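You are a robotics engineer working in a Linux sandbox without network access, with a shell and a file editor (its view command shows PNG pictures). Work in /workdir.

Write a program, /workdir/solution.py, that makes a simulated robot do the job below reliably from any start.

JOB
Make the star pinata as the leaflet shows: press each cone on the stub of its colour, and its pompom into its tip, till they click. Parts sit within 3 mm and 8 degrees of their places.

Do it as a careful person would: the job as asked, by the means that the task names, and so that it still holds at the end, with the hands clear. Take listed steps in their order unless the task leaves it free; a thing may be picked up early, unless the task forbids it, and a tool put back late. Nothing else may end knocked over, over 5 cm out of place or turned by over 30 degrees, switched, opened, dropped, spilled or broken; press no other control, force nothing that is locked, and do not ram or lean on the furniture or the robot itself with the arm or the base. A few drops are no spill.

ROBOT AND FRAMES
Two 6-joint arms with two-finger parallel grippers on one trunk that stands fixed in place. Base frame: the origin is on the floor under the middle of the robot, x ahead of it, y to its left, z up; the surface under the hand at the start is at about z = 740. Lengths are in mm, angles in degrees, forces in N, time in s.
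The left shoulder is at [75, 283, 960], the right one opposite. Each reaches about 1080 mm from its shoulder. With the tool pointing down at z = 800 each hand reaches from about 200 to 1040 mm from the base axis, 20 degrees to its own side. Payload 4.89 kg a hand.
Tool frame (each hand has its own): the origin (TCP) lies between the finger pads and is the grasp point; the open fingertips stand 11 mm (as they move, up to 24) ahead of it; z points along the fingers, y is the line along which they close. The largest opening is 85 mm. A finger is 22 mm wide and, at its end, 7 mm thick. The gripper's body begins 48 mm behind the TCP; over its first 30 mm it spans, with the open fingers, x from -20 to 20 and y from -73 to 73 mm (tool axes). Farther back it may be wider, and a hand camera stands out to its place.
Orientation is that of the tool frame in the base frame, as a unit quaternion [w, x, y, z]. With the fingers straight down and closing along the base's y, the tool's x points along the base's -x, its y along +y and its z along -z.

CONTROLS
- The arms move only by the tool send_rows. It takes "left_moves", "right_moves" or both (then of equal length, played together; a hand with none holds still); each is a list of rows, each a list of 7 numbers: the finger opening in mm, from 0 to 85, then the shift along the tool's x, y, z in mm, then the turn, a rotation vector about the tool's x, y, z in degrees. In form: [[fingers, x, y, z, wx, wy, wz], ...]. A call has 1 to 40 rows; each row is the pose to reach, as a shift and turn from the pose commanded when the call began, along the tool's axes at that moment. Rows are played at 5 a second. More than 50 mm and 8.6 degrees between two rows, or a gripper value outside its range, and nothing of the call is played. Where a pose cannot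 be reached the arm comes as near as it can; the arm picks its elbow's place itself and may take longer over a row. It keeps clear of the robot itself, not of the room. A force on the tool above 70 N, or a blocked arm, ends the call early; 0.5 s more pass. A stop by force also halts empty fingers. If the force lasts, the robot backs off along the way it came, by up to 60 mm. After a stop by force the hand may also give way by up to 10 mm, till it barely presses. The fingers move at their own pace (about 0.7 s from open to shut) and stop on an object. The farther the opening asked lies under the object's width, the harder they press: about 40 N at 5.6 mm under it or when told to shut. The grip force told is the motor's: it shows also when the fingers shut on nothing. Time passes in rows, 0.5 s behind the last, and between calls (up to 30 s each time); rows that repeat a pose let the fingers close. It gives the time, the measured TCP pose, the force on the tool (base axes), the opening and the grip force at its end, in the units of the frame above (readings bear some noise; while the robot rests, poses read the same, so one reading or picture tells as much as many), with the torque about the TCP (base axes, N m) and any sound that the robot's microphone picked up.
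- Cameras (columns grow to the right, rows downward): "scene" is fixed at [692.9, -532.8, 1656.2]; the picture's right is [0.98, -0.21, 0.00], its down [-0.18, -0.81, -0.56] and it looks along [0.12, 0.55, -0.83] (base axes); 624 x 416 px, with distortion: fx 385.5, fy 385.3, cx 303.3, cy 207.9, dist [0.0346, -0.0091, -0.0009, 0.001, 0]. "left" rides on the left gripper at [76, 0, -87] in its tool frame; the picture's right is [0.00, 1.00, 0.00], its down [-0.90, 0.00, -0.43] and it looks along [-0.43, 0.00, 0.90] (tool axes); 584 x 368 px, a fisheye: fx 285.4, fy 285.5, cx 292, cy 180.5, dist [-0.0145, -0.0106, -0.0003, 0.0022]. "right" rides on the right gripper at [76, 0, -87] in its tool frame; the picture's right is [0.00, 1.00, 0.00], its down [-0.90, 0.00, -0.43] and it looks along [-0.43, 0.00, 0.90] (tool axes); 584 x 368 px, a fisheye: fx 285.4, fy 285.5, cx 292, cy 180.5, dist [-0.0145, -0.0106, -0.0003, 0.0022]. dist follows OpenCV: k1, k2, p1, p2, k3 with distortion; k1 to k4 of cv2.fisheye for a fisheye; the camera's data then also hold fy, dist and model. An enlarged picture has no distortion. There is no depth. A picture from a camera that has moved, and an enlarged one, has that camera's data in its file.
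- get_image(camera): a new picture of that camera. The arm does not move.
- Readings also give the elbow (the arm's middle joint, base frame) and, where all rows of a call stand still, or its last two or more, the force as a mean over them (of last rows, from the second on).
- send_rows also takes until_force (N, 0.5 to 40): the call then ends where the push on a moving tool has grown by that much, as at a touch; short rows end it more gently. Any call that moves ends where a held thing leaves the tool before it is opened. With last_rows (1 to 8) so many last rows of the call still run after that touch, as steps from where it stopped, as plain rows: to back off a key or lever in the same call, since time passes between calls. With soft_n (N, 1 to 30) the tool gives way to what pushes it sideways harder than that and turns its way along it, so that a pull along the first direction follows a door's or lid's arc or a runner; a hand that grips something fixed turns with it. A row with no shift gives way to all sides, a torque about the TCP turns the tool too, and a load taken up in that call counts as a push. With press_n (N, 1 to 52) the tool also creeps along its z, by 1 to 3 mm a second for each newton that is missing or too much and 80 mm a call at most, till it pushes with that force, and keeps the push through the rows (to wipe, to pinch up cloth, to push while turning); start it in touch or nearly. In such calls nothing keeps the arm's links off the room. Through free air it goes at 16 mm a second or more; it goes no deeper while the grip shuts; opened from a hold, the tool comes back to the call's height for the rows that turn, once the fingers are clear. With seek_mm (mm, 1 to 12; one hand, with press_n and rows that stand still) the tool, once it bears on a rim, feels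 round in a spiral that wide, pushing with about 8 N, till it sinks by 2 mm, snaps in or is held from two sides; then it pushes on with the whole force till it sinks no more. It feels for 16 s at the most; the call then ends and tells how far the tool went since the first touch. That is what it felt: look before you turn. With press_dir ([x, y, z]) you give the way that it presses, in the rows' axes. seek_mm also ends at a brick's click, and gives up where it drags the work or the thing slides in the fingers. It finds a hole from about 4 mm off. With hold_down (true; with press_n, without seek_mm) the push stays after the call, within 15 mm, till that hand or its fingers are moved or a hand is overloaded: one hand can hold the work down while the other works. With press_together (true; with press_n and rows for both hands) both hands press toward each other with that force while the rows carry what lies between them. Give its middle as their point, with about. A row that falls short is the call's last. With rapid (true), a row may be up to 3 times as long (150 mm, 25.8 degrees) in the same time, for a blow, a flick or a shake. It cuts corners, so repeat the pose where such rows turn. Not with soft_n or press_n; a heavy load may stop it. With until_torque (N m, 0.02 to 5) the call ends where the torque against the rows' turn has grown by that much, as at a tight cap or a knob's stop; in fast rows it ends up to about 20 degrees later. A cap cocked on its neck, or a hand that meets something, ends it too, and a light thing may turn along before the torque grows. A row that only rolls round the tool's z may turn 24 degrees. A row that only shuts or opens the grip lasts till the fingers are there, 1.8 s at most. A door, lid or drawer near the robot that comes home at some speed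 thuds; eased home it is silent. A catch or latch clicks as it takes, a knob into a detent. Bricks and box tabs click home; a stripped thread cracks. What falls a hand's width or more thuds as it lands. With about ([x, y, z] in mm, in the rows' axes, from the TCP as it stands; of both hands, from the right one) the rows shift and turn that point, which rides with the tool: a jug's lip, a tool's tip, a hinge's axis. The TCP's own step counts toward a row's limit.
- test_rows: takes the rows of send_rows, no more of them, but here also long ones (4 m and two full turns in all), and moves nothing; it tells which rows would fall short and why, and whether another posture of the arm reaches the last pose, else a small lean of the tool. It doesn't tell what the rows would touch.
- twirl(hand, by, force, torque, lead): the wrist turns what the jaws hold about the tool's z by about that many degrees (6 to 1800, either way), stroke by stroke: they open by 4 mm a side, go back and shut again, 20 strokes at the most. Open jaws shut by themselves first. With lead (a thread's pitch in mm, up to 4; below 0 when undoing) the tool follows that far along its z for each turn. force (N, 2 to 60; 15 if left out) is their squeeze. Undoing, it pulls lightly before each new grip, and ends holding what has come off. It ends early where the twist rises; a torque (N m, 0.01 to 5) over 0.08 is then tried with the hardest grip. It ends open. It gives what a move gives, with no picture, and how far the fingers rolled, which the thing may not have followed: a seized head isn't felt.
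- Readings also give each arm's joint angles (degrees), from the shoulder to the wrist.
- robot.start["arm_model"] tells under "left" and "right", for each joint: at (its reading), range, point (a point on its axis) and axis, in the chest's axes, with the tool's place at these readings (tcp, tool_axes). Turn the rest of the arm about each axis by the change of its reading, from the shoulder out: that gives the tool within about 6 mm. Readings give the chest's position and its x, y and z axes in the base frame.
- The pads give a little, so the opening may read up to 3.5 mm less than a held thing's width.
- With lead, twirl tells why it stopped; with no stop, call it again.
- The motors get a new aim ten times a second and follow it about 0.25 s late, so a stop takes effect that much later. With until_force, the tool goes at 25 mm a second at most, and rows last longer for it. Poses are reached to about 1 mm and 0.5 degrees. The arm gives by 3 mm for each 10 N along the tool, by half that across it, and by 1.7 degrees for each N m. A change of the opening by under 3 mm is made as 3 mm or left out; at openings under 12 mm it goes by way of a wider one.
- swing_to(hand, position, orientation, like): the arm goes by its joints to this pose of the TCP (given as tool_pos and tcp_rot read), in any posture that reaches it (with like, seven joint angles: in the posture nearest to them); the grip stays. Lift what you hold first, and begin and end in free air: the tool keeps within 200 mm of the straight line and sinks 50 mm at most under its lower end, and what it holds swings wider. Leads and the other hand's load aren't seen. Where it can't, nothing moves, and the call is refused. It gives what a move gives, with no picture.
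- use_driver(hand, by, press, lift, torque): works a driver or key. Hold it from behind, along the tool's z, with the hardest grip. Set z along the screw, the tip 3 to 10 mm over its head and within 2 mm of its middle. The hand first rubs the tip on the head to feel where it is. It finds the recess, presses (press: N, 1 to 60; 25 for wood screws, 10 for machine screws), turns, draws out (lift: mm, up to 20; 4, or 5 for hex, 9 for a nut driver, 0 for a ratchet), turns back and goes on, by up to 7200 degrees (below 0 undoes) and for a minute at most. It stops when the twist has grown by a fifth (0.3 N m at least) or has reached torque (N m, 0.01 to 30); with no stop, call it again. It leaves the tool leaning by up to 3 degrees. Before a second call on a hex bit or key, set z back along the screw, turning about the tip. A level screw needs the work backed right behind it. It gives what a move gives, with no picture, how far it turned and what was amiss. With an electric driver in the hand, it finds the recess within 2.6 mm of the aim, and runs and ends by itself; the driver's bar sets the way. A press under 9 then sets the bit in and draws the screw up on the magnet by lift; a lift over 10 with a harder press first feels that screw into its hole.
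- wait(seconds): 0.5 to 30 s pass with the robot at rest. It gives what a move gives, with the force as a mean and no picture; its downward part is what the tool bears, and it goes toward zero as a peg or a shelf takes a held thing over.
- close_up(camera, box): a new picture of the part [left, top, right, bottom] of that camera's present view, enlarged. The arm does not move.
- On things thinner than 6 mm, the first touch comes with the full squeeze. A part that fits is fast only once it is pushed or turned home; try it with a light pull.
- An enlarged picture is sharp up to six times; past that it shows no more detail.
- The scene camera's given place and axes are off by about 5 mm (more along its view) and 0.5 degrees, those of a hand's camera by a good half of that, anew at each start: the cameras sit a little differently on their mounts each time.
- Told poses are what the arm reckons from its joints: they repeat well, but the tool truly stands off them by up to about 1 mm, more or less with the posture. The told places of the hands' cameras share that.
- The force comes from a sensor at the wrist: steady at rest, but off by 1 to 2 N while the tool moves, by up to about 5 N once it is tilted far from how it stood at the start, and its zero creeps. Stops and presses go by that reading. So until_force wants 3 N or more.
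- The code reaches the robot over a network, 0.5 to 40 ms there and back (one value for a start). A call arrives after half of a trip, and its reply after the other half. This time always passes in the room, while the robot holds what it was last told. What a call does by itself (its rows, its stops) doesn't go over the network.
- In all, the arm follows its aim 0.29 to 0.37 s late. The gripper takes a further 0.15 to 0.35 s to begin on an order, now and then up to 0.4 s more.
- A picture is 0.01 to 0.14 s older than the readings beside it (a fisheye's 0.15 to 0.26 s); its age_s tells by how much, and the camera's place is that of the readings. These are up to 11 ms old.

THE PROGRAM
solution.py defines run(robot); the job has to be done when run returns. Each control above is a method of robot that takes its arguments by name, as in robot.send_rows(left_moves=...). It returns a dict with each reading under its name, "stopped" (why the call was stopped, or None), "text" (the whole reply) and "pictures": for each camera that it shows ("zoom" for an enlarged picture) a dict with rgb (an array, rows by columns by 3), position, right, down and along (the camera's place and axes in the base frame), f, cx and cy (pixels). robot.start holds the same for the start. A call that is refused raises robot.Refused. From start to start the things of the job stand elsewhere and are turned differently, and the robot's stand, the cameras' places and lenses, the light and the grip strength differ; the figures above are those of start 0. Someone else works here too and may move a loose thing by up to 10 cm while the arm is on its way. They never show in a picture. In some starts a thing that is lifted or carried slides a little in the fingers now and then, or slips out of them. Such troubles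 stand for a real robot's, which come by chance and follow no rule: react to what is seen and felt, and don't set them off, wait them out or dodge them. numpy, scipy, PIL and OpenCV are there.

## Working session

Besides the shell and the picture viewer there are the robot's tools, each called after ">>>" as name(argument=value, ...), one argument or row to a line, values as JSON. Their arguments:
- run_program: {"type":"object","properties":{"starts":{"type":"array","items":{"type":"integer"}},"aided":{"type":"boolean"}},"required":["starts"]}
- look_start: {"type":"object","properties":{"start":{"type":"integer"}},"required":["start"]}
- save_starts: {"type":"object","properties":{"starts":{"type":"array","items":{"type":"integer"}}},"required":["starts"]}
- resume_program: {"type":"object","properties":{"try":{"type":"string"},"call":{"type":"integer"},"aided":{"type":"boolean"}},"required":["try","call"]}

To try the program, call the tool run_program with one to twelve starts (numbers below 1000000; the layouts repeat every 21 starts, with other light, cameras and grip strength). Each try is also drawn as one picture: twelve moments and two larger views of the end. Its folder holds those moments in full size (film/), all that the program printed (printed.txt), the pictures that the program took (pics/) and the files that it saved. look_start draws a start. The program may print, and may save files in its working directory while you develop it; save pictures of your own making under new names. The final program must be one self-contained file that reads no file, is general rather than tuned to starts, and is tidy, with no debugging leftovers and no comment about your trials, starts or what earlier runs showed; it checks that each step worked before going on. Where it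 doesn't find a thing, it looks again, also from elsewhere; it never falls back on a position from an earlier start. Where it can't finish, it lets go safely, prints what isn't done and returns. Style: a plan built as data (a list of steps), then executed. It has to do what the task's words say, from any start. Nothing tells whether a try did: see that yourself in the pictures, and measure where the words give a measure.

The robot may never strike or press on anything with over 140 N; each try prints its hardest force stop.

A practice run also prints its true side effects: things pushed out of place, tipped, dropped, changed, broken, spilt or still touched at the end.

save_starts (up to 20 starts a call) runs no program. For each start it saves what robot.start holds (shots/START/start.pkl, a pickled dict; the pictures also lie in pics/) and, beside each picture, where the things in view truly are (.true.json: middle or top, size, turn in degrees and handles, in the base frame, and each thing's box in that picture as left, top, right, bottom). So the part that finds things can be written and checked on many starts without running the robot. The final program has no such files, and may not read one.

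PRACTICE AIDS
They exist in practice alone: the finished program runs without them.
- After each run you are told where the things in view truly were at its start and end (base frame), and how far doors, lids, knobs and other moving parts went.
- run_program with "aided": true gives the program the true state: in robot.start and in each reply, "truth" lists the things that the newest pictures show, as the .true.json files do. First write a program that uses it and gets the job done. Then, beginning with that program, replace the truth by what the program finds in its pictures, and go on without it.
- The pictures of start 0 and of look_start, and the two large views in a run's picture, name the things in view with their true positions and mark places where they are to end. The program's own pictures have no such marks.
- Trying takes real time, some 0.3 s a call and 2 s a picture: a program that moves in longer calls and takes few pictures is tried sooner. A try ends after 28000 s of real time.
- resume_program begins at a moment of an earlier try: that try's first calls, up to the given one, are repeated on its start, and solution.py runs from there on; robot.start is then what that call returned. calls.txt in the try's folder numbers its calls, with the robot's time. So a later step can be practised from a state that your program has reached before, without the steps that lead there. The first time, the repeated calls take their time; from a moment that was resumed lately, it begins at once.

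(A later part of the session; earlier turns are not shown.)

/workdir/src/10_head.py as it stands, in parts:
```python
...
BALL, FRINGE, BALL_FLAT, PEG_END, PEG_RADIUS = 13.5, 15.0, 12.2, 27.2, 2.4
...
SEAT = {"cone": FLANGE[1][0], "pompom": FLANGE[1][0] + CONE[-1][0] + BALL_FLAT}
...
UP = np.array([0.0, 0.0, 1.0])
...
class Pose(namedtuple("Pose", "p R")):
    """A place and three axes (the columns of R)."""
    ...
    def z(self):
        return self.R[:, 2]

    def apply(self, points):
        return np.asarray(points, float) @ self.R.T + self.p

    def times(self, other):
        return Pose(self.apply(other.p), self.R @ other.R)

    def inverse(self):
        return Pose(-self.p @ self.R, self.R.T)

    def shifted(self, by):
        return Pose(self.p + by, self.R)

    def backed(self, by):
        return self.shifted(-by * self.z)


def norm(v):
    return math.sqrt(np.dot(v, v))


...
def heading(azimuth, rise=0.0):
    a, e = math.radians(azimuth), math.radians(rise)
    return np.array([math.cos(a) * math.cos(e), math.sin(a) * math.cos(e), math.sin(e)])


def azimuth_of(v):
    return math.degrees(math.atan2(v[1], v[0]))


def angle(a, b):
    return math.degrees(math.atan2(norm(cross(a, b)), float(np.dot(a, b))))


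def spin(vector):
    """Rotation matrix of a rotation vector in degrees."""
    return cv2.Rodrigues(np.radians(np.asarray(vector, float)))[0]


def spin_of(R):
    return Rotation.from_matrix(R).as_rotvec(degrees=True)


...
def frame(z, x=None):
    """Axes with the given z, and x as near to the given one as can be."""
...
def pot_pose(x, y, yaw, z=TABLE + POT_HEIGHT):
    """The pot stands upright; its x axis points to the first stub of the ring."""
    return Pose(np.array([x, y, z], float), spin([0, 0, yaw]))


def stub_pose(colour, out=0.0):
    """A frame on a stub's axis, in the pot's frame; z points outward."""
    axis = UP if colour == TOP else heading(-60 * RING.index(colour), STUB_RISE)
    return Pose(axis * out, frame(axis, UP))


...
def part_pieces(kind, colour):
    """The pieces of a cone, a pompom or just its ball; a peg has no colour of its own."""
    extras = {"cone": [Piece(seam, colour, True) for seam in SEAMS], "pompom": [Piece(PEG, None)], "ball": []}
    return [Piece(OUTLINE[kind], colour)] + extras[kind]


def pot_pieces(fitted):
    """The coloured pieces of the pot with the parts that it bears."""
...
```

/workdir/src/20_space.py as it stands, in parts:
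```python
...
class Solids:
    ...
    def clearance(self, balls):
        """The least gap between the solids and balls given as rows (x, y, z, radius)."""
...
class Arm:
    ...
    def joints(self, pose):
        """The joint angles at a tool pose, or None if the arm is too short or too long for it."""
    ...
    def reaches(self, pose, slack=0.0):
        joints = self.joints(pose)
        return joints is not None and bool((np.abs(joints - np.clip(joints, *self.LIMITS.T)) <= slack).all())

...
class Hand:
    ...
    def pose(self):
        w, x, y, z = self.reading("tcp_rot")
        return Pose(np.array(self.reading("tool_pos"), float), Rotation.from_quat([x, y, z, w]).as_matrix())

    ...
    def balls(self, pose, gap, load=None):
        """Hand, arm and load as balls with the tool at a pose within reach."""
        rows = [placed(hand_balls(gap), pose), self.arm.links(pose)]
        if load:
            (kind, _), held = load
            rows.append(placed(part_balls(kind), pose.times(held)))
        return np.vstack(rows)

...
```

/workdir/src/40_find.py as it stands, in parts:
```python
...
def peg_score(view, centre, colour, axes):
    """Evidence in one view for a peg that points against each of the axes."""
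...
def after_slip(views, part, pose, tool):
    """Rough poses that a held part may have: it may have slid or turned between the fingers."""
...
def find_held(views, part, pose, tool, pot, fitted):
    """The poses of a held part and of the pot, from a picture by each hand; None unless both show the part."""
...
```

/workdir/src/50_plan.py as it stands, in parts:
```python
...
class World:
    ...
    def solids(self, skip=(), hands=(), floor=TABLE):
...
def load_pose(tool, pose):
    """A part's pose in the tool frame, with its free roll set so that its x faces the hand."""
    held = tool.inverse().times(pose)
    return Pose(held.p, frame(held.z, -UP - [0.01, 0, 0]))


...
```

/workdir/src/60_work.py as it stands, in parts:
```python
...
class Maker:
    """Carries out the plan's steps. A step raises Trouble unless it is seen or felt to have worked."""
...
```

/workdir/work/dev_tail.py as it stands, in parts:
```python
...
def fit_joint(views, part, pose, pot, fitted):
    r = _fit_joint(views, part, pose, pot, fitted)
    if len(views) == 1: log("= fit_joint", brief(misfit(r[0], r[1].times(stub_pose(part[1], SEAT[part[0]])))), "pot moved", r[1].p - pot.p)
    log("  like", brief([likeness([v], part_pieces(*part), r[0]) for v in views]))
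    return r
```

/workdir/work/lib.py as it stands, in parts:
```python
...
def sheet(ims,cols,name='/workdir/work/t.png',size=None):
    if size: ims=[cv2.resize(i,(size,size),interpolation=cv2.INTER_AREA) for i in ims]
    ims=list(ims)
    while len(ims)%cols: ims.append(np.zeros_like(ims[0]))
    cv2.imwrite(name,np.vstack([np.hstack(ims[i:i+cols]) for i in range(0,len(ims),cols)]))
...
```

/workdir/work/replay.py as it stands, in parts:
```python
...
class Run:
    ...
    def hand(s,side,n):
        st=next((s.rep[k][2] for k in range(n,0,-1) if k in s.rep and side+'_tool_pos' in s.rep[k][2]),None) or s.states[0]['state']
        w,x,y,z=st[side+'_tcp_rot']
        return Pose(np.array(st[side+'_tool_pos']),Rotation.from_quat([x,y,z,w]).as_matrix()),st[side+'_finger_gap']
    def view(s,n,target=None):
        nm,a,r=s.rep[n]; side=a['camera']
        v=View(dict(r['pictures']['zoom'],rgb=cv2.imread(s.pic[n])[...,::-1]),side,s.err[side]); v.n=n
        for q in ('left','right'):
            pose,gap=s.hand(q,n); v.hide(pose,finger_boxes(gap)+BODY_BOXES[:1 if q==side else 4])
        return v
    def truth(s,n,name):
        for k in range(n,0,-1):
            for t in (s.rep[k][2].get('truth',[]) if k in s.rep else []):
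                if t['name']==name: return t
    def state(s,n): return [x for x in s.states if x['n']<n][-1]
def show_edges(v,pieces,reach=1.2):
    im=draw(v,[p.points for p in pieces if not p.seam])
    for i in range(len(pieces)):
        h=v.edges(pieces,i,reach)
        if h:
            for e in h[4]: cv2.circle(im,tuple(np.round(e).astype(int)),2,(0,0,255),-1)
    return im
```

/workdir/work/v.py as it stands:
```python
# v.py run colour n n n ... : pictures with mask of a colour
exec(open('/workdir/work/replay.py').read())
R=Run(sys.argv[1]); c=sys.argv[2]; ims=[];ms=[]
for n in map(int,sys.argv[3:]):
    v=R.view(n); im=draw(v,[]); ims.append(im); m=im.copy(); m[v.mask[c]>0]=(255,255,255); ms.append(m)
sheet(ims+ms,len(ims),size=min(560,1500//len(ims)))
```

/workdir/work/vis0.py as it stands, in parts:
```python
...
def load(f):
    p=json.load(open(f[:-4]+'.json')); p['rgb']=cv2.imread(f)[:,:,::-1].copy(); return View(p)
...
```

View /workdir/runs/029_start0/film.png

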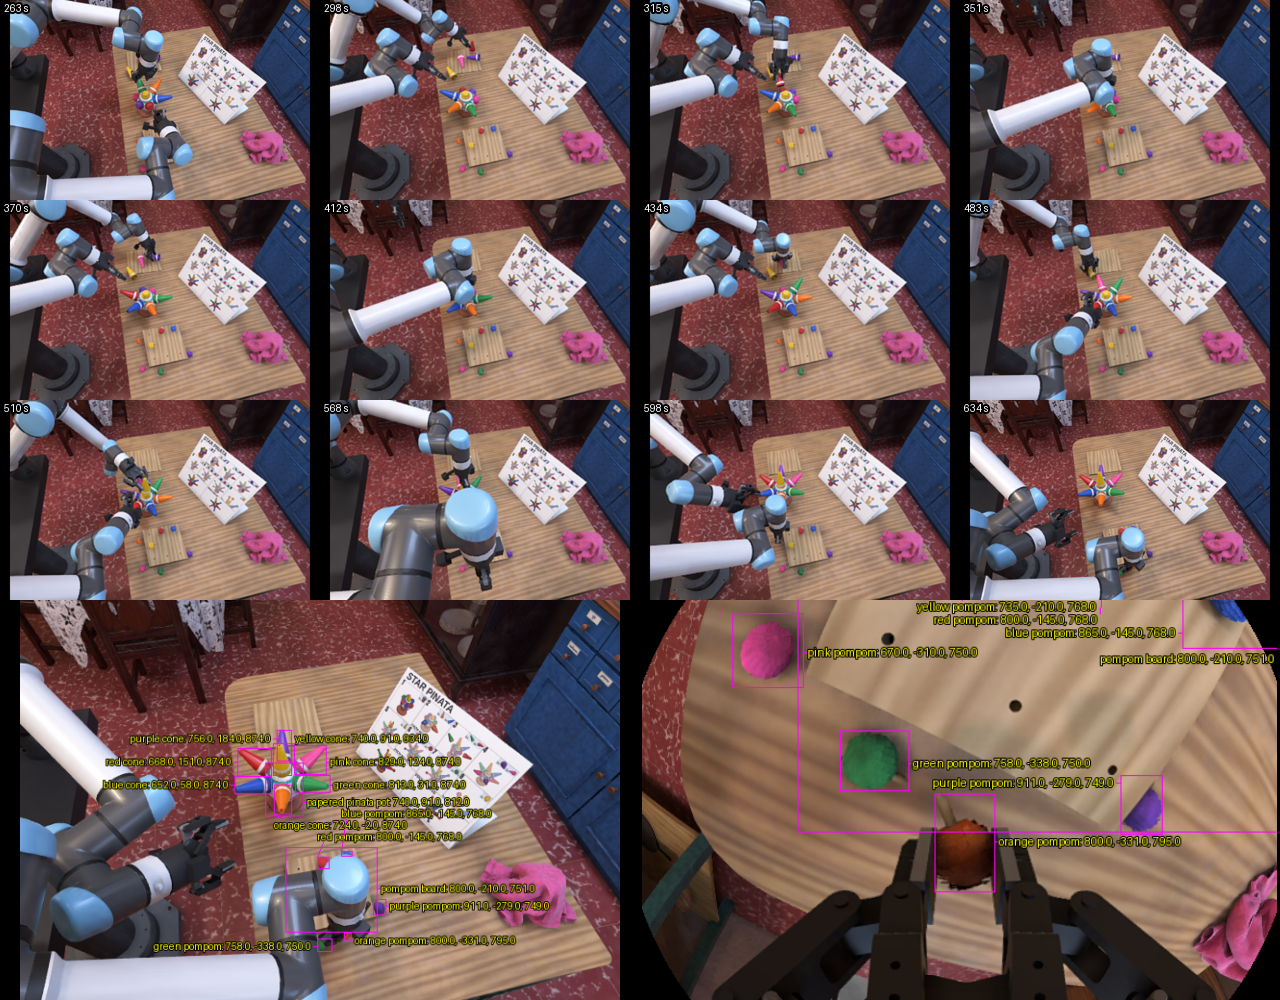

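```bash
cd /workdir && cut -c1-300 runs/029_start0/printed.txt | grep -v "^ *like\|close_up" | sed -n '153,270p'; ls -l --time-style=full-iso runs/029_start0 | head -30; head -5 runs/029_start0/calls.txt
```

```text
==== step 9 ('fit', 'cone', 'yellow') after call 246
present (cone, yellow) left
  watch (cone, yellow) left
    #247 t470 R 11 rows  -> [690.3 -96.1 989.5] F[ 1.6 -0.5 -0.2] gap 80.4/0 of 80.0
fetch (cone, yellow) left
  #248 t473 L 12 rows  -> [651.2 248.2 897.4] F[ 0.1 -1.2 -2.4] gap 80.1/0 of 80.0
  = locate 1/1 views yellow cone mid [699.2 302.8 768.3] az 113 tilt 82 [truth #249 [700. 303. 767.] tilt 83 yaw -158.0] like (0.88) (0.1s)
  = choose_grasp Grasp(cost 1.3 <[701.7 296.7 779.2] z az -67.4 tilt 173.8 x az 112.6> open 54 direct True) load <[-36.9   0.   21.2] z az 0.0 tilt 104.0 x az -180.0> (0.7s)
  #250 t477 L 10 rows  -> [700.6 301.8 823.3] F[-0.4 -0.2 -0.4] gap 54.0/0 of 53.7
  = locate 2/2 views yellow cone mid [699.8 302.6 767.8] az 112 tilt 84 [truth #251 [700. 303. 767.] tilt 83 yaw -158.0] like (0.89, 0.92) (0.2s)
  = choose_grasp Grasp(cost 1.3 <[702.1 296.9 778.8] z az -68.2 tilt 172.1 x az 111.8> open 54 direct True) load <[-36.9   0.   21.2] z az -0.0 tilt 104.0 x az 180.0> (0.3s)
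  #252 t478 L 1 rows  -> [699.7 301.9 823.4] F[-0.1  0.1  0.4] gap 54.0/0 of 53.7
  take (cone, yellow) left Grasp(cost 1.3 <[702.1 296.9 778.8] z az -68.2 tilt 172.1 x az 111.8> open 54 direct True)
    #253 t481 L 10 rows {'until_force': 5} -> [701.7 296.7 779.3] F[-0.3  0.   0.9] gap 53.7/0 of 53.7
    #254 t483 L 2 rows  -> [701.7 296.8 779.3] F[-0.1 -0.5  1. ] gap 39.6/16 of 35.6
    #255 t485 L 5 rows  -> [701.7 296.9 819.1] F[ 0.5  0.1 -0.3] gap 39.6/16 of 35.6
set_on (cone, yellow) left
  watch (cone, yellow) left
  #256 t494 L 39 rows  -> [759.5  31.6 960.9] F[0.6 1.8 2.7] gap 39.9/19 of 35.6
  = measure in seat frame [ 0.3  0.4 31.5] lean 1.7 moved [1.7 2.1 0.5] 1.8 | yellow cone mid [756.3  21.1 966.3] az -98 tilt 2 [truth #258 [755.  18. 966.] tilt 2 yaw -16.0] | pot [756.3  22.4 830.8] yaw -140.5 [truth #258 [755.  20. 812.] tilt 0 yaw -141.0] (0.8s)
  #259 t502 L 33 rows  -> [750.3  30.7 960. ] F[ 0.8  0.3 -0.8] gap 39.9/18 of 35.6
  #260 t504 L 14 rows {'until_force': 5} -> [749.7  31.8 939.9] F[ 0.3 -0.3 -1. ] gap 39.9/19 of 35.6 stopped in row 11 (left hand): the force on the tool changed by as much as was asked; the commanded pose now lies on the row's line, as far along as t
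  = measure in seat frame [ 0.8  1.  10.4] lean 1.7 moved [ 0.1  0.3 -0.9] 1.4 | yellow cone mid [756.1  22.  944.7] az -69 tilt 2 [truth #262 [757.  19. 945.] tilt 1 yaw 34.0] | pot [754.7  22.4 830.3] yaw -140.5 [truth #262 [755.  20. 812.] tilt 0 yaw -141.0] (0.7s)
  #263 t507 L 7 rows  -> [750.8  30.8 960.1] F[ 0.9  0.3 -0.8] gap 39.9/19 of 35.6
  watch (cone, yellow) left
  #264 t508 L 3 rows  -> [747.8  32.3 959.7] F[ 0.9 -0.1  0. ] gap 39.9/19 of 35.6
  = measure in seat frame [ 0.1  0.5 31.1] lean 0.4 moved [0.4 0.3 0.4] 0.4 | yellow cone mid [754.3  22.9 965.2] az 159 tilt 1 [truth #266 [755.  20. 965.] tilt 1 yaw 34.0] | pot [754.7  22.4 830.2] yaw -140.5 [truth #266 [755.  20. 812.] tilt 0 yaw -141.0] (0.7s)
  #267 t510 L 2 rows  -> [748.4  31.3 959.9] F[1.2 0.3 0.1] gap 39.9/19 of 35.6
  #268 t514 L 14 rows {'until_force': 5} -> [748.1  32.2 930.1] F[1.6 0.1 3.1] gap 39.9/19 of 35.6
  = measure in seat frame [-0.4  0.   1.1] lean 0.5 moved [-0.7 -0.2 -0.1] 0.5 | yellow cone mid [754.3  22.7 935.4] az -31 tilt 0 [truth #270 [755.  20. 935.] tilt 0 yaw 34.0] | pot [754.4  22.5 830.2] yaw -140.5 [truth #270 [755.  20. 812.] tilt 0 yaw -141.0] (0.8s)
  press (cone, yellow) left 1.14
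    #271 t516 L 2 rows  -> [747.8  32.4 929.8] F[ 1.7 -0.4 12.8] gap 39.9/19 of 35.6
    #272 t516 L 2 rows  -> [747.7  32.5 928.8] F[ 3.  -0.4 15.6] gap 39.9/19 of 35.6 heard: snap
    #273 t518 L 3 rows  -> [747.9  32.4 929. ] F[ 1.4 -0.1  2.9] gap 39.9/19 of 35.6
  #274 t519 L 2 rows  -> [748.1  32.4 927.8] F[ 1.  -0.4 -0.1] gap 52.5/0 of 51.9
  #275 t521 L 6 rows  -> [725.5  70.3 936.2] F[ 1.2 -0.2 -0.4] gap 52.5/0 of 51.9
check (cone, yellow) left
  = fit_joint (0.51, -0.40, 0.81) pot moved [ 0.4 -0.3 -0.9]
==== step 10 ('station', 'pompom') after call 276
station pompom
  #277 t524 R 11 rows  -> [ 499.7 -400.4 1100.4] F[0.2 0.2 0.4] gap 80.4/0 of 80.0
  hold left 192.30
    #278 t531 L 28 rows  -> [ 755.6   22.1 1009.1] F[ 0.2 -0.5  0.4] gap 57.6/0 of 57.7
    = pot_likeness 0.93 (0.0s)
    = locate_pot [755.2  20.5 831.1] yaw -140.4 [truth #279 [755.  20. 812.] tilt 0 yaw -141.0] (0.1s)
    #280 t535 L 16 rows {'until_force': 7} -> [754.8  20.5 939.8] F[-0.4  0.2  0.3] gap 57.6/0 of 57.7
    #281 t537 L 2 rows  -> [754.9  20.2 940. ] F[0.1 0.2 0.2] gap 38.1/11 of 35.4
  #282 t539 L 8 rows  -> [741.3  86.4 949.7] F[ 1.1 -8.7 19.5] gap 40.5/23 of 35.4
  = pot_likeness 0.72 (0.0s)
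  = locate_pot [747.1  75.1 831.1] yaw -140.5 [truth #283 [747.  56. 824.] tilt 16 yaw -144.0] (0.1s)
station pompom: the pot did not follow the hand
recover
  #284 t541 L 2 rows  -> [739.9  90.4 940.4] F[ 0.4 -1.6  2.4] gap 57.9/1 of 57.7
  #285 t542 L 5 rows  -> [ 740.    89.8 1009. ] F[ 0.  -0.3 -0.1] gap 57.6/0 of 57.7
  #286 t545 L 12 rows  -> [ 500.1  399.6 1101.9] F[ 0.4  0.  -0.3] gap 57.6/0 of 57.7
  survey
    #287 t549 L 13 rows  -> [ 730.3  130.1 1147.8] F[ 0.2 -0.3 -0.3] gap 85.2/0 of 85.0
    #289 t552 L 11 rows  -> [ 729.5  400.7 1151.1] F[ 0.2 -0.4  0. ] gap 85.2/0 of 85.0
    #291 t555 R 13 rows  -> [ 729.6 -129.8 1148.7] F[-0.3  0.   0. ] gap 85.2/0 of 85.0
    #293 t558 R 11 rows  -> [ 729.7 -400.  1149.8] F[0.1 0.1 0.3] gap 85.2/0 of 85.0
    = notice [747.6  40.1 831.1] yaw -143.8 [truth #294 [748.  40. 812.] tilt 0 yaw -144.0]
        orange pompom mid [ 675.6 -166.5  746.2] az -17 tilt 0 [truth #294 [ 683. -166.  749.] tilt 66 yaw 69.0]
        blue pompom mid [ 863.5 -145.1  769.3] az 63 tilt 0 [truth #294 [ 865. -145.  768.] tilt 0 yaw -90.0]
        red pompom mid [ 798.7 -145.3  769.2] az -5 tilt 0 [truth #294 [ 800. -145.  768.] tilt 0 yaw -90.0]
        purple pompom mid [ 909.5 -284.5  745. ] az 150 tilt 0 [truth #294 [ 911. -279.  749.] tilt 66 yaw 60.0]
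        pink pompom mid [ 672.8 -304.9  745.1] az 12 tilt 0 [truth #294 [ 670. -310.  750.] tilt 66 yaw -125.0]
        green pompom mid [ 751.2 -336.8  745.5] az -88 tilt 0 [truth #294 [ 758. -338.  750.] tilt 66 yaw -19.0]
        yellow pompom mid [ 734.7 -210.   769.7] az 43 tilt 0 [truth #294 [ 735. -210.  768.] tilt 0 yaw -90.0]
        cone board <[800.  406.7 749. ] z az 0.0 tilt 0.0 x az 88.5> [truth #294 [802. 407. 744.] tilt 0 yaw -92.0]
        pompom board <[ 798.8 -209.1  762. ] z az 0.0 tilt 0.0 x az 0.0> [truth #292 [ 800. -210.  751.] tilt 0 yaw -90.0]
        leaflet <[1147.4   47.3  868.6] z az 21.3 tilt 30.0 x az -68.7> (2.5s)
station pompom
  hold left 188.70
    #295 t564 L 14 rows  -> [ 748.5   39.6 1009.8] F[-0.2  0.   0.2] gap 58.5/0 of 57.7
    = pot_likeness 0.94 (0.0s)
    = locate_pot [748.5  40.1 831.1] yaw -143.9 [truth #296 [748.  40. 812.] tilt 0 yaw -144.0] (0.1s)
    #297 t568 L 16 rows {'until_force': 7} -> [748.9  40.5 938.8] F[ 0.3 -0.1  0.7] gap 58.5/0 of 57.7
    #298 t569 L 2 rows  -> [748.9  40.3 939. ] F[ 0.4 -0.8  0.9] gap 38.4/14 of 35.4
  #299 t572 L 7 rows  -> [740.6  89.7 939.4] F[ 1.  -3.4  0.3] gap 38.4/14 of 35.4
  = pot_likeness 0.92 (0.0s)
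  = locate_pot [740.8  89.4 831.1] yaw -143.8 [truth #300 [740.  89. 813.] tilt 0 yaw -144.0] (0.1s)
==== step 11 ('fit', 'pompom', 'orange') after call 300
present (pompom, orange) right
  hold left -171.40
  #301 t575 L 15 rows  -> [740.6  90.6 939.3] F[0.2 0.  0.5] gap 38.4/14 of 35.4
  = pot_likeness 0.93 (0.0s)
  = locate_pot [740.5  90.7 831.1] yaw 140.4 [truth #302 [740.  91. 812.] tilt 0 yaw 140.0] (0.1s)
  #303 t577 L 2 rows  -> [740.6  90.6 939.4] F[-0.1 -0.2  0.8] gap 58.5/0 of 57.7
  #304 t578 L 5 rows  -> [ 741.1   89.8 1009.5] F[-0.1 -0.4 -0.3] gap 58.5/0 of 57.7
  watch (pompom, orange) right
    #305 t582 L 13 rows  -> [ 600.8  -62.6 1000.7] F[ 0.8 -1.4 -3.4] gap 80.4/0 of 80.0
fetch (pompom, orange) right
  #306 t585 R 13 rows  -> [ 665.6 -204.9  845.5] F[ 0.8 -0.5  0.6] gap 80.4/0 of 80.0
  = locate 1/1 views orange pompom mid [ 680.9 -165.7  750.7] az -176 tilt 58 [truth #307 [ 683. -166.  749.] tilt 66 yaw 69.0] like (0.92) (0.3s)
  = choose_grasp Grasp(cost 1.1 <[ 677.6 -166.   772.3] z az -175.8 tilt 171.8 x az 24.4> open 37 direct True) load <[-0.  0. 18.] z az -160.0 tilt 114.0 x az 20.5> (0.4s)
  #308 t591 R 23 rows  -> [ 684.5 -165.3  817. ] F[0.  0.  1.3] gap 37.2/0 of 37.0
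  = locate 2/2 views orange pompom mid [ 682.7 -165.7  749.5] az -180 tilt 69 [truth #309 [ 683. -166.  749.] tilt 66 yaw 69.0] like (0.90, 0.88) (0.6s)
  = choose_grasp Grasp(cost 2.9 <[ 675.2 -165.7  770. ] z az 0.3 tilt 177.1 x az -19.7> open 37 direct True) load <[ 0.  0. 18.] z az 160.0 tilt 114.0 x az -20.5> (0.8s)
  #310 t598 R 23 rows  -> [ 679.2 -165.4  815.8] F[0.1 0.6 0.5] gap 37.2/0 of 37.0
  #311 t603 R 22 rows  -> [ 674.1 -165.3  815.5] F[ 0.3 -0.3  0.5] gap 37.2/0 of 37.0
  #312 t605 R 6 rows  -> [ 672.6 -166.1  814.3] F[0.2 0.2 0.8] gap 37.2/0 of 37.0
  = locate 3/3 views orange pompom mid [ 682.8 -165.9  748.5] az -180 tilt 65 [truth #313 [ 683. -166.  749.] tilt 66 yaw 69.0] like (0.89, 0.86, 0.88) (0.8s)
  = choose_grasp Grasp(cost 2.0 <[ 676.6 -165.9  769.5] z az -179.9 tilt 179.3 x az -19.9> open 37 direct True) load <[-0.  0. 18.] z az 160.0 tilt 114.0 x az -20.5> (0.4s)
  #314 t607 R 1 rows  -> [ 677.1 -165.8  814.7] F[0.  0.5 0.5] gap 37.2/0 of 37.0
  take (pompom, orange) right Grasp(cost 2.0 <[ 676.6 -165.9  769.5] z az -179.9 tilt 179.3 x az -19.9> open 37 direct True)
    #315 t610 R 11 rows {'until_force': 5} -> [ 676.9 -165.7  770.2] F[0.2 0.  0.7] gap 37.2/0 of 37.0
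    #316 t612 R 2 rows  -> [ 676.9 -165.7  770.2] F[ 0.1 -0.1  0.5] gap 24.3/38 of 17.0
    #317 t614 R 5 rows  -> [ 676.5 -166.2  809.5] F[ 0.  -0.5 -0.1] gap 24.3/39 of 17.0
set_on (pompom, orange) right
  watch (pompom, orange) right
  #318 t619 R 23 rows  -> [ 720.2 -144.6  889.3] F[-0.3  0.2  0.4] gap 24.3/38 of 17.0
  #319 t625 R 23 rows  -> [714.7 -79.5 930.9] F[ 0.9 -0.7  0.8] gap 24.9/40 of 17.0
  = measure unseen (0.7s)
  watch_anew right
    #322 t628 L 11 rows  -> [ 588.2 -161.   992.3] F[-0.1 -1.5 -3.7] gap 80.4/0 of 80.0
  = measure in seat frame [ 2.3 -0.5 29.3] lean 3.6 peg [3.2 1.  2.1] moved [-1.   0.9  1.7] 3.8 | orange pompom mid [711.6 -72.6 911.3] az -96 tilt 67 [truth #324 [713. -73. 911.] tilt 67 yaw 140.0] | pot [738.6  91.  830.6] yaw 140.6 [truth #324 [740.  91. 812.] tilt 0 yaw 140.0] (0.7s)
  #325 t630 R 3 rows  -> [715.7 -72.  924.4] F[ 0.3 -0.6  1.1] gap 24.9/40 of 17.0
  = measure in seat frame [ 0.1  0.6 19.8] lean 4.2 peg [ 1.9 -0.3 -7.3] moved [-0.5 -0.3  0.4] 4.0 | orange pompom mid [712.5 -65.4 905.4] az -101 tilt 69 [truth #327 [714. -66. 905.] tilt 65 yaw 134.0] | pot [738.4  90.6 830.6] yaw 140.6 [truth #327 [740.  91. 812.] tilt 0 yaw 140.0] (0.7s)
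total 2856
-rw-r--r-- 1 agent agent    6955 1970-01-01 00:00:00.000000000 +0000 calls.txt
drwxr-xr-x 2 agent agent    4096 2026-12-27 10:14:25.917155816 +0000 film
-rw-r--r-- 1 agent agent 1877462 1970-01-01 00:00:00.000000000 +0000 film.png
drwxr-xr-x 2 agent agent    4096 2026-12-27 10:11:55.517704942 +0000 pics
-rw-r--r-- 1 agent agent   26617 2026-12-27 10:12:14.001767608 +0000 printed.txt
-rw-r--r-- 1 agent agent  792081 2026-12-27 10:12:14.002285827 +0000 replies.pkl
-rw-r--r-- 1 agent agent  112810 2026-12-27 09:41:49.053558565 +0000 solution.py
-rw-r--r-- 1 agent agent    9545 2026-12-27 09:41:53.118139583 +0000 state_06.pkl
-rw-r--r-- 1 agent agent    9735 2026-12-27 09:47:22.358096863 +0000 state_07.pkl
-rw-r--r-- 1 agent agent    9845 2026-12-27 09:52:30.281227782 +0000 state_08.pkl
-rw-r--r-- 1 agent agent    9847 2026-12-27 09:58:20.569065759 +0000 state_09.pkl
-rw-r--r-- 1 agent agent   10089 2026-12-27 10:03:47.652941339 +0000 state_10.pkl
-rw-r--r-- 1 agent agent   10124 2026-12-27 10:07:34.460219476 +0000 state_11.pkl
-rw-r--r-- 1 agent agent   10697 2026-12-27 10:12:14.001767608 +0000 state_13.pkl
1 2.1 s send_rows
2 5.0 s send_rows
3 5.0 s close_up
4 8.0 s send_rows
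5 8.0 s close_up
```

```bash
cd /workdir && python work/v.py 029_start0 orange 320 321 323 324 326 327
```

```text
(no output)
```

View /workdir/work/t.png

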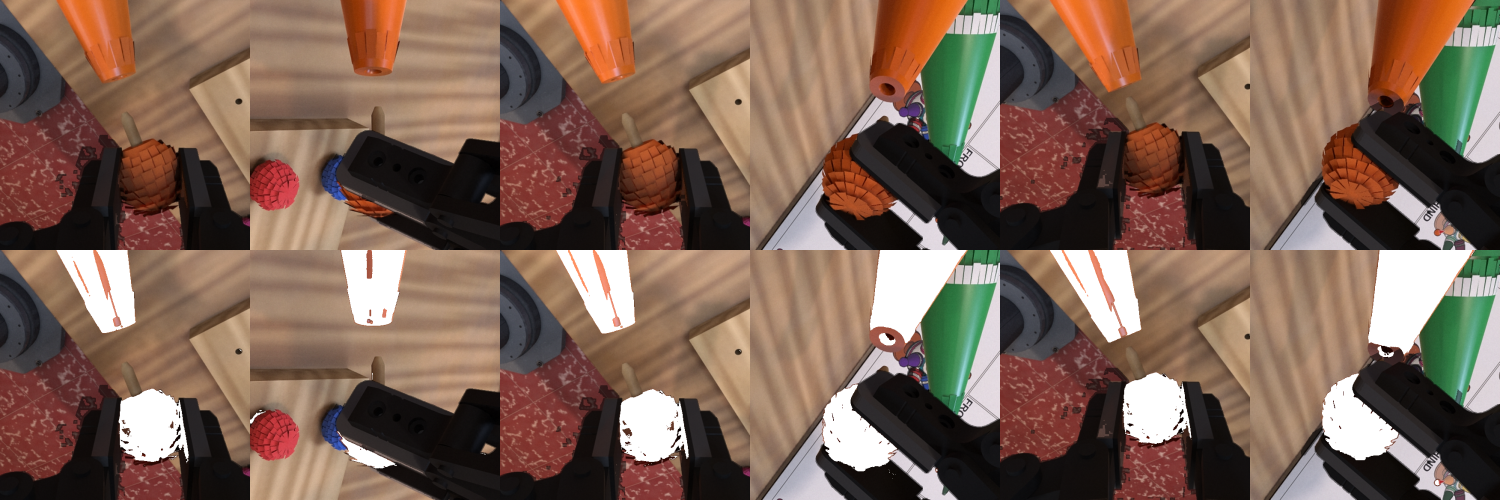

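```bash
cd /workdir && for r in 019 021 022 023 024 027 028; do echo == $r; ls -l --time-style=full-iso runs/${r}_start0 | grep "state_\|solution\|film$\|printed" | awk '{print $7,$9}' | sort | cut -c1-8,19-; grep -A2 "^====" runs/${r}_start0/printed.txt | grep -o "^==== step [0-9]*\| t[0-9]* " | tr '\n' ' '; tail -1 runs/${r}_start0/calls.txt; done; python - <<'EOF'
import pickle
s=pickle.load(open('/workdir/shots/0/start.pkl','rb'))
print(s['arm_model']['left']['range'], s['arm_model']['left']['at'])
EOF
nproc; uptime; ps aux --sort=-%cpu | head -5
```

```text
== 019
08:09:53 solution.py
08:09:59 state_19.pkl
08:13:42 printed.txt
08:13:42 state_20.pkl
08:14:00 film
==== step 19  t64   t65  112 206.8 s close_up
== 021
08:36:27 solution.py
08:36:34 state_03.pkl
08:38:26 printed.txt
08:38:26 state_05.pkl
08:38:55 film
==== step 3 67 119.0 s close_up
== 022
08:39:43 solution.py
08:39:50 state_03.pkl
08:41:49 printed.txt
08:41:49 state_06.pkl
08:42:20 film
==== step 3 69 120.4 s close_up
== 023
08:44:15 solution.py
08:44:21 state_03.pkl
08:46:04 state_04.pkl
08:49:11 printed.txt
08:49:11 state_06.pkl
08:49:51 film
==== step 3 ==== step 4 116 203.6 s close_up
== 024
08:55:22 solution.py
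08:55:29 state_03.pkl
08:57:13 state_04.pkl
08:59:12 state_05.pkl
09:03:58 printed.txt
09:03:58 state_06.pkl
09:04:37 film
==== step 3 ==== step 4  t119  ==== step 5  t189  185 318.9 s close_up
== 027
09:21:48 solution.py
09:24:01 state_05.pkl
09:25:53 state_06.pkl
09:26:40 printed.txt
09:26:40 state_13.pkl
09:26:58 film
==== step 5  t189  ==== step 6  t267  156 301.0 s close_up
== 028
09:29:37 solution.py
09:31:32 state_06.pkl
09:33:48 printed.txt
09:33:48 state_13.pkl
09:34:27 film
==== step 6  t267  185 358.5 s close_up
[[-170.0, 170.0], [-95.0, 112.0], [0.0, 0.0], [2.0, 164.0], [-66.0, 273.0], [-170.0, 170.0], [-175.0, 175.0]] [-6.2, 1.73, 0.0, 90.81, 92.54, 89.98, -6.17]
2
 10:16:05 up  4:29,  0 users,  load average: 0.02, 0.02, 0.01
USER       PID %CPU %MEM    VSZ   RSS TTY      STAT START   TIME COMMAND
agent     5234  7.3  0.0   5792  3068 ?        S    10:16   0:00 bash /dev/fd/3
root         1  0.2  0.3  65840 13464 ?        S<Ll 05:46   0:35 /process_api --firecracker-init --addr 0.0.0.0:2024 --max-ws-buffer-size 32768 --block-local-connections --log-vsock-port 5002 --control-vsock-port 5001 --listen-vsock-port 2024 --tcp-readiness-only --auth-required
root      5052  0.1  0.0      0     0 ?        I    10:12   0:00 [kdamond.0]
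```

```bash
cd /workdir && cat work/fake.py | head -60; cat work/t10.py
```

```text
exec(open('/workdir/work/lib.py').read())
class FakeRobot:
    Refused=RuntimeError
    def __init__(s,n): s.start=pickle.load(open(f'/workdir/shots/{n}/start.pkl','rb'))
def put(hand,pose,gap=None):
    x,y,z,w=Rotation.from_matrix(pose.R).as_quat()
    hand.rig.state[hand.side+'_tool_pos']=pose.p; hand.rig.state[hand.side+'_tcp_rot']=[w,x,y,z]
    if gap is not None: hand.rig.state[hand.side+'_finger_gap']=gap
def true_world(n,seed=0):
    import os
    T=truth(n); W=World(); rng=np.random.default_rng(seed*100+n)
    t=T['papered pinata pot']; W.pot=pot_pose(*t['centre'][:2],t['yaw']+120)
    cache=f'/workdir/work/d/w{n}.pkl'
    if not os.path.exists(cache):
        vs=start_views(n); b={}
        for k in BOARDS:
            near=np.median([T[c+' '+k]['centre'] for c in COLOURS],axis=0); b[k]=tuple(find_board(vs,k,near))
        lf=find_leaflet(vs)
        pickle.dump((b,None if lf is None else (tuple(lf[0]),lf[1]),find_table(vs)),open(cache,'wb'))
    b,lf,W.table=pickle.load(open(cache,'rb'))
    for k in BOARDS:
        t=T.get(k+' board'); W.boards[k]=Pose(np.array([*t['centre'][:2],740+BOARDS[k][1]]),spin([0,0,t['yaw']])) if t else Pose(*b[k])
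    W.leaflet=None if lf is None or lf[0][0][0]<1100 else (Pose(*lf[0]),lf[1])
    for c in COLOURS:
        t=T[c+' cone']; a=heading(t['yaw']-90,90-t['tilt']); W.loose['cone',c]=Pose(np.array(t['centre'])-45.9*a,frame(a))
        t=T[c+' pompom']; S=Solids(-1e9); S.boxes=W.solids().boxes[1:2]
        best=None
        for k in range(200):
            a=heading(rng.uniform(0,360),90-t['tilt']); P=Pose(np.array(t['centre'])+7*a,frame(a))
            if t['tilt']: P.p[2]=753.5
            cl=S.clearance(placed(part_balls('pompom'),P))
            if t['tilt']>80: cl=-abs(S.distance((P.p-a*26)[None])[0]-2)
            if best is None or cl>best[0]: best=(cl,P)
            if cl>-0.3 or t['tilt']==0: break
        W.loose['pompom',c]=best[1]
    return W
exec(open('/workdir/work/fake.py').read())
for n in map(int,sys.argv[1:]):
    rig=Rig(FakeRobot(n)); W=true_world(n); H=rig.hands
    for h in H.values(): put(h,rest_pose(h),60)
    print('== start',n,W.pot.p[:2],'leaflet',W.leaflet is not None)
    for step in PLAN:
        t0=time.time()
        if step[0]=='station':
            spot=choose_station(W,step[1],H.values()); print('  station',spot)
            W.pot=Pose(spot,W.pot.R)
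        if step[0]!='fit': continue
        part=step[1:]; pose=W.loose[part]
        w=H['left'] if pose.p[1]>W.pot.p[1] else H['right']; h=rig.other(w); side=w.arm.side
        put(w,rest_pose(w),57)
        if part[1]!=TOP: W.pot=pot_pose(*W.pot.p[:2],side*SERVING+60*RING.index(part[1]))
        put(h,next(viewpoints(h,W.joint(part),watching_wishes(part,side),W.solids(hands=[w]),rolls=(0,45,-45))),80)
        g=choose_grasp(W,part,pose,w,h)
        msg=''
        if g:
            L=load_pose(g.tool,pose); 
            msg='cost %.1f %s lean %.0f flip %+.1f tilt %.0f open %.0f'%(g.cost,'direct' if g.direct else 'SHIFT',angle(-L.z,UP),L.z[0],angle(g.tool.z,-UP),g.opening)
            r=find_route(w,g.tool.backed(APPROACH),g.opening,W.solids(hands=[h])); msg+=' route %s'%(len(r) if r else None)
            put(w,g.tool.shifted(LIFT*UP),g.width); w.load=(part,L); del W.loose[part]
            if g.direct:
                c,tool=setting_pose(W,part,L,w,h,g.width+RELEASE); seat=W.seat(part)
                r=find_route(w,tool.shifted(seat.z*(OVERLAP[part[0]]+14)),g.width,W.solids(hands=[h]))
                msg+=' set %.1f turn %.0f route %s'%(c,azimuth_of(seat.R.T@tool.times(L).R[:,0]),len(r) if r else None)
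                put(w,tool)
                if part[1]!=TOP:
                    b=backing_pose(W,part,h,w)
                    if b is None: msg+=' NOBACK'
                    else:
                        r=find_route(h,b.backed(8),0,W.solids(hands=[w])); msg+=' back route %s'%(len(r) if r else None)+' j %s'%h.arm.joints(b).round()
            else:
                tool=next(landing_poses(W,w,w),None); msg+=' landing %s'%(None if tool is None else (tool.times(L).p,round(angle(tool.times(L).z,UP))),)
            w.load=None
        else: del W.loose[part]; msg='NO GRASP'
        print('  ',part[0][:3],part[1][:3],pose.p.round(),round(angle(pose.z,UP)),msg,'%.1fs'%(time.time()-t0))
        W.fitted.append(part)
```

```bash
cd /workdir && cat >> work/replay.py <<'EOF'

def offline(R,n):
    """A Maker with the state of the step that holds call n and the hands as at call n."""
    snap=copy.deepcopy(R.state(n)); state=dict(snap['state'])
    for k in sorted(R.rep):
        if snap['n']<k<=n: state.update({q:v for q,v in R.rep[k][2].items() if q not in('pictures','truth','text')})
    for h in snap['hands'].values(): h['lens']['rgb']=np.zeros(h['lens']['rgb'],np.uint8)
    class P:
        start=dict(snap['state'],pictures={s:h['lens'] for s,h in snap['hands'].items()}); Refused=RuntimeError
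    m=Maker(P()); vars(m.world).update(snap['world']); vars(m).update(snap['maker'])
    for side,h in snap['hands'].items(): vars(m.rig.hands[side]).update(h)
    m.rig.state.update(state)
    t=R.truth(n,'papered pinata pot')
    if t: m.world.pot=pot_pose(t['centre'][0],t['centre'][1],t['yaw']+120,m.world.height)
    return m
EOF
cat > work/t18.py <<'EOF'
exec(open('/workdir/work/replay.py').read())
R=Run('029_start0')
m=offline(R,258); W=m.world; L,Rr=m.hands; part=('cone','yellow'); del W.loose[part]
load=Pose(np.array([-36.9,0,21.2]),frame(heading(0,90-104),-UP-[0.01,0,0]))
r=find_held([R.view(257),R.view(258)],part,L.pose.times(load),L.pose,W.pot,W.fitted)
load=load_pose(L.pose,r[0]); W.pot=r[1]
print('joints',L.arm.joints(L.pose))
seat=W.seat(part); solids=W.solids(hands=[Rr]); op=L.gap+12
for turn in range(-180,180,10):
    tool=Pose(seat.p,seat.R@spin([0,0,turn])).times(load.inverse())
    d=norm(spin_of(L.pose.R.T@tool.R))
    if d<70:
        outside=tool.shifted(seat.z*31)
        print(turn,round(d),L.arm.joints(tool),L.arm.reaches(tool),[round(solids.clearance(L.balls(p,op)),1) for p in [tool.shifted(-2 * seat.z), outside, tool.backed(25), tool.backed(50)]])
print('--- pompom')
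m=offline(R,321); W=m.world; L,Rr=m.hands; part=('pompom','orange'); del W.loose[part]
load=Pose(np.array([0,0,18.]),frame(heading(160,90-114),-UP-[0.01,0,0]))
ims=[]
for a,b in((320,321),(323,324),(326,327)):
    tool=R.hand('right',a)[0]; views=[R.view(a),R.view(b)]
    rough=after_slip(views,part,tool.times(load),tool)[0]
    p,pot=fit_joint(views,part,rough,W.pot,W.fitted)
    seat=pot.times(stub_pose('orange',SEAT['pompom']))
    print(a,'rough',azimuth_of(rough.z),angle(rough.z,UP),'fit',p.p-7*p.z,azimuth_of(p.z),angle(p.z,UP),'peg',seat.inverse().apply(p.p-PEG_END*p.z),R.truth(b,'orange pompom')['centre'],R.truth(b,'orange pompom')['tilt'],
      [peg_score(v,p.p,'orange',p.z[None]) for v in views],'load',load_pose(tool,p).p,load_pose(tool,p).z)
    pcs=[q._replace(points=p.apply(q.points)) for q in part_pieces(*part)]+[q._replace(points=pot.apply(q.points)) for q in pot_pieces(W.fitted)]
    ims+=[show_edges(v,pcs) for v in views]
m=offline(R,327); L,Rr=m.hands;load=load_pose(tool,p); solids=W.solids(hands=[L]); op=Rr.gap+12; seat=W.seat(part)
for turn in range(-180,180,10):
    tool=Pose(seat.p,seat.R@spin([0,0,turn])).times(load.inverse())
    d=norm(spin_of(Rr.pose.R.T@tool.R))
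    if d<70:
        outside=tool.shifted(seat.z*31)
        print(turn,round(d),Rr.arm.joints(tool),Rr.arm.reaches(tool),[round(solids.clearance(Rr.balls(p,op)),1) for p in [tool.shifted(-2 * seat.z), outside, tool.backed(25), tool.backed(50)]])
sheet(ims[:2]+ims[4:],2,size=650)
EOF
python work/t18.py
```

```text
joints [ -2.5   55.05  50.7   54.38 157.44 -36.31]
30 60 None False [12.2, 38.7, 19.5, 25.6]
40 50 None False [2.9, 28.8, 13.9, 26.9]
50 40 None False [-7.3, 24.1, -5.0, 15.2]
60 30 None False [-4.7, 24.8, -2.9, 14.3]
70 20 None False [-6.9, 24.5, -4.6, 15.3]
80 10 [ -3.49  69.2   26.68  31.46 150.54 -22.  ] True [3.3, 29.2, 14.2, 26.3]
90 2 [ -2.32  57.66  50.89  53.4  158.22 -32.23] False [12.2, 38.7, 19.5, 25.6]
100 10 [ -1.57  49.62  70.5   84.57 164.93 -52.82] False [2.9, 28.8, 13.9, 26.9]
110 20 [ -1.34  48.18  85.36 137.56 167.79 -93.43] False [-7.3, 24.1, -5.0, 15.2]
120 30 [  -1.73   52.67   88.33  183.21  163.49 -132.72] False [-4.7, 24.8, -2.9, 14.3]
130 40 [  -2.86   53.7    90.66  204.94  154.69 -152.3 ] True [-6.9, 24.5, -4.6, 15.3]
140 50 [  -4.81   52.93   94.31  216.44  143.84 -162.27] True [3.3, 29.2, 14.2, 26.3]
150 60 [  -7.62   51.93   97.71  223.38  131.69 -168.36] False [12.2, 38.7, 19.5, 25.6]
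160 70 [ -11.25   51.23   99.98  227.48  118.53 -172.69] False [2.9, 28.8, 13.9, 26.9]
--- pompom
320 rough -94.79895584287515 62.00020883246053 fit [711.63 -71.73 911.77] -96.26825201752254 64.5349326595688 peg [3.   1.04 1.36] [713.0, -73.0, 911.0] 67 [array([0.74]), array([0.73])] load [ 0.53 -1.7  16.53] [-0.84  0.35 -0.41]
323 rough -94.74188300017671 62.373696203380746 fit [711.62 -72.62 911.3 ] -96.09402621632873 66.8555816458253 peg [3.22 0.96 2.13] [713.0, -73.0, 911.0] 67 [array([0.38]), array([0.])] load [-0.06 -1.3  17.26] [-0.85  0.37 -0.38]
326 rough -99.20508137200434 64.18482414343879 fit [712.73 -65.36 906.  ] -102.09368743196704 70.21825387450184 peg [ 2.59 -0.66 -7.13] [714.0, -66.0, 905.0] 65 [array([0.51]), array([0.])] load [-0.57 -1.47 16.54] [-0.89  0.36 -0.29]
-80 70 None False [-23.8, -14.6, -19.5, -15.7]
-70 60 None False [-30.1, -21.3, -26.4, -23.3]
-60 50 None False [-36.3, -28.2, -33.4, -31.0]
-50 40 None False [-42.2, -35.0, -40.1, -38.4]
-40 30 None False [-47.3, -56.0, -46.0, -45.0]
-30 20 [ 16.29  61.97  26.16  59.57  82.56 147.55] True [-64.5, -32.3, -76.6, -49.9]
-20 11 [ 17.98  53.92  41.    74.35  87.37 146.93] True [-15.0, 2.1, -21.8, -40.0]
-10 6 [ 19.7   47.76  52.78  87.91  92.28 145.74] True [2.7, 22.7, 13.2, 13.6]
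0 12 [ 21.42  42.82  63.11 101.25  97.21 143.91] True [2.7, 24.7, 17.5, 38.1]
10 21 [ 23.09  39.01  72.43 114.84 102.06 141.34] True [2.7, 2.2, 17.5, 35.0]
20 31 [ 24.65  36.39  80.84 129.   106.7  137.89] True [-14.9, -36.8, -14.3, -5.2]
30 41 [ 26.04  35.11  88.28 144.   110.93 133.45] True [-40.6, -52.0, -43.5, -46.3]
40 51 [ 27.18  35.37  94.56 159.95 114.47 127.89] True [-66.8, -69.9, -74.3, -63.4]
50 61 [ 27.98  37.24  99.42 176.75 117.   121.23] True [-63.7, -79.5, -63.9, -67.4]
```

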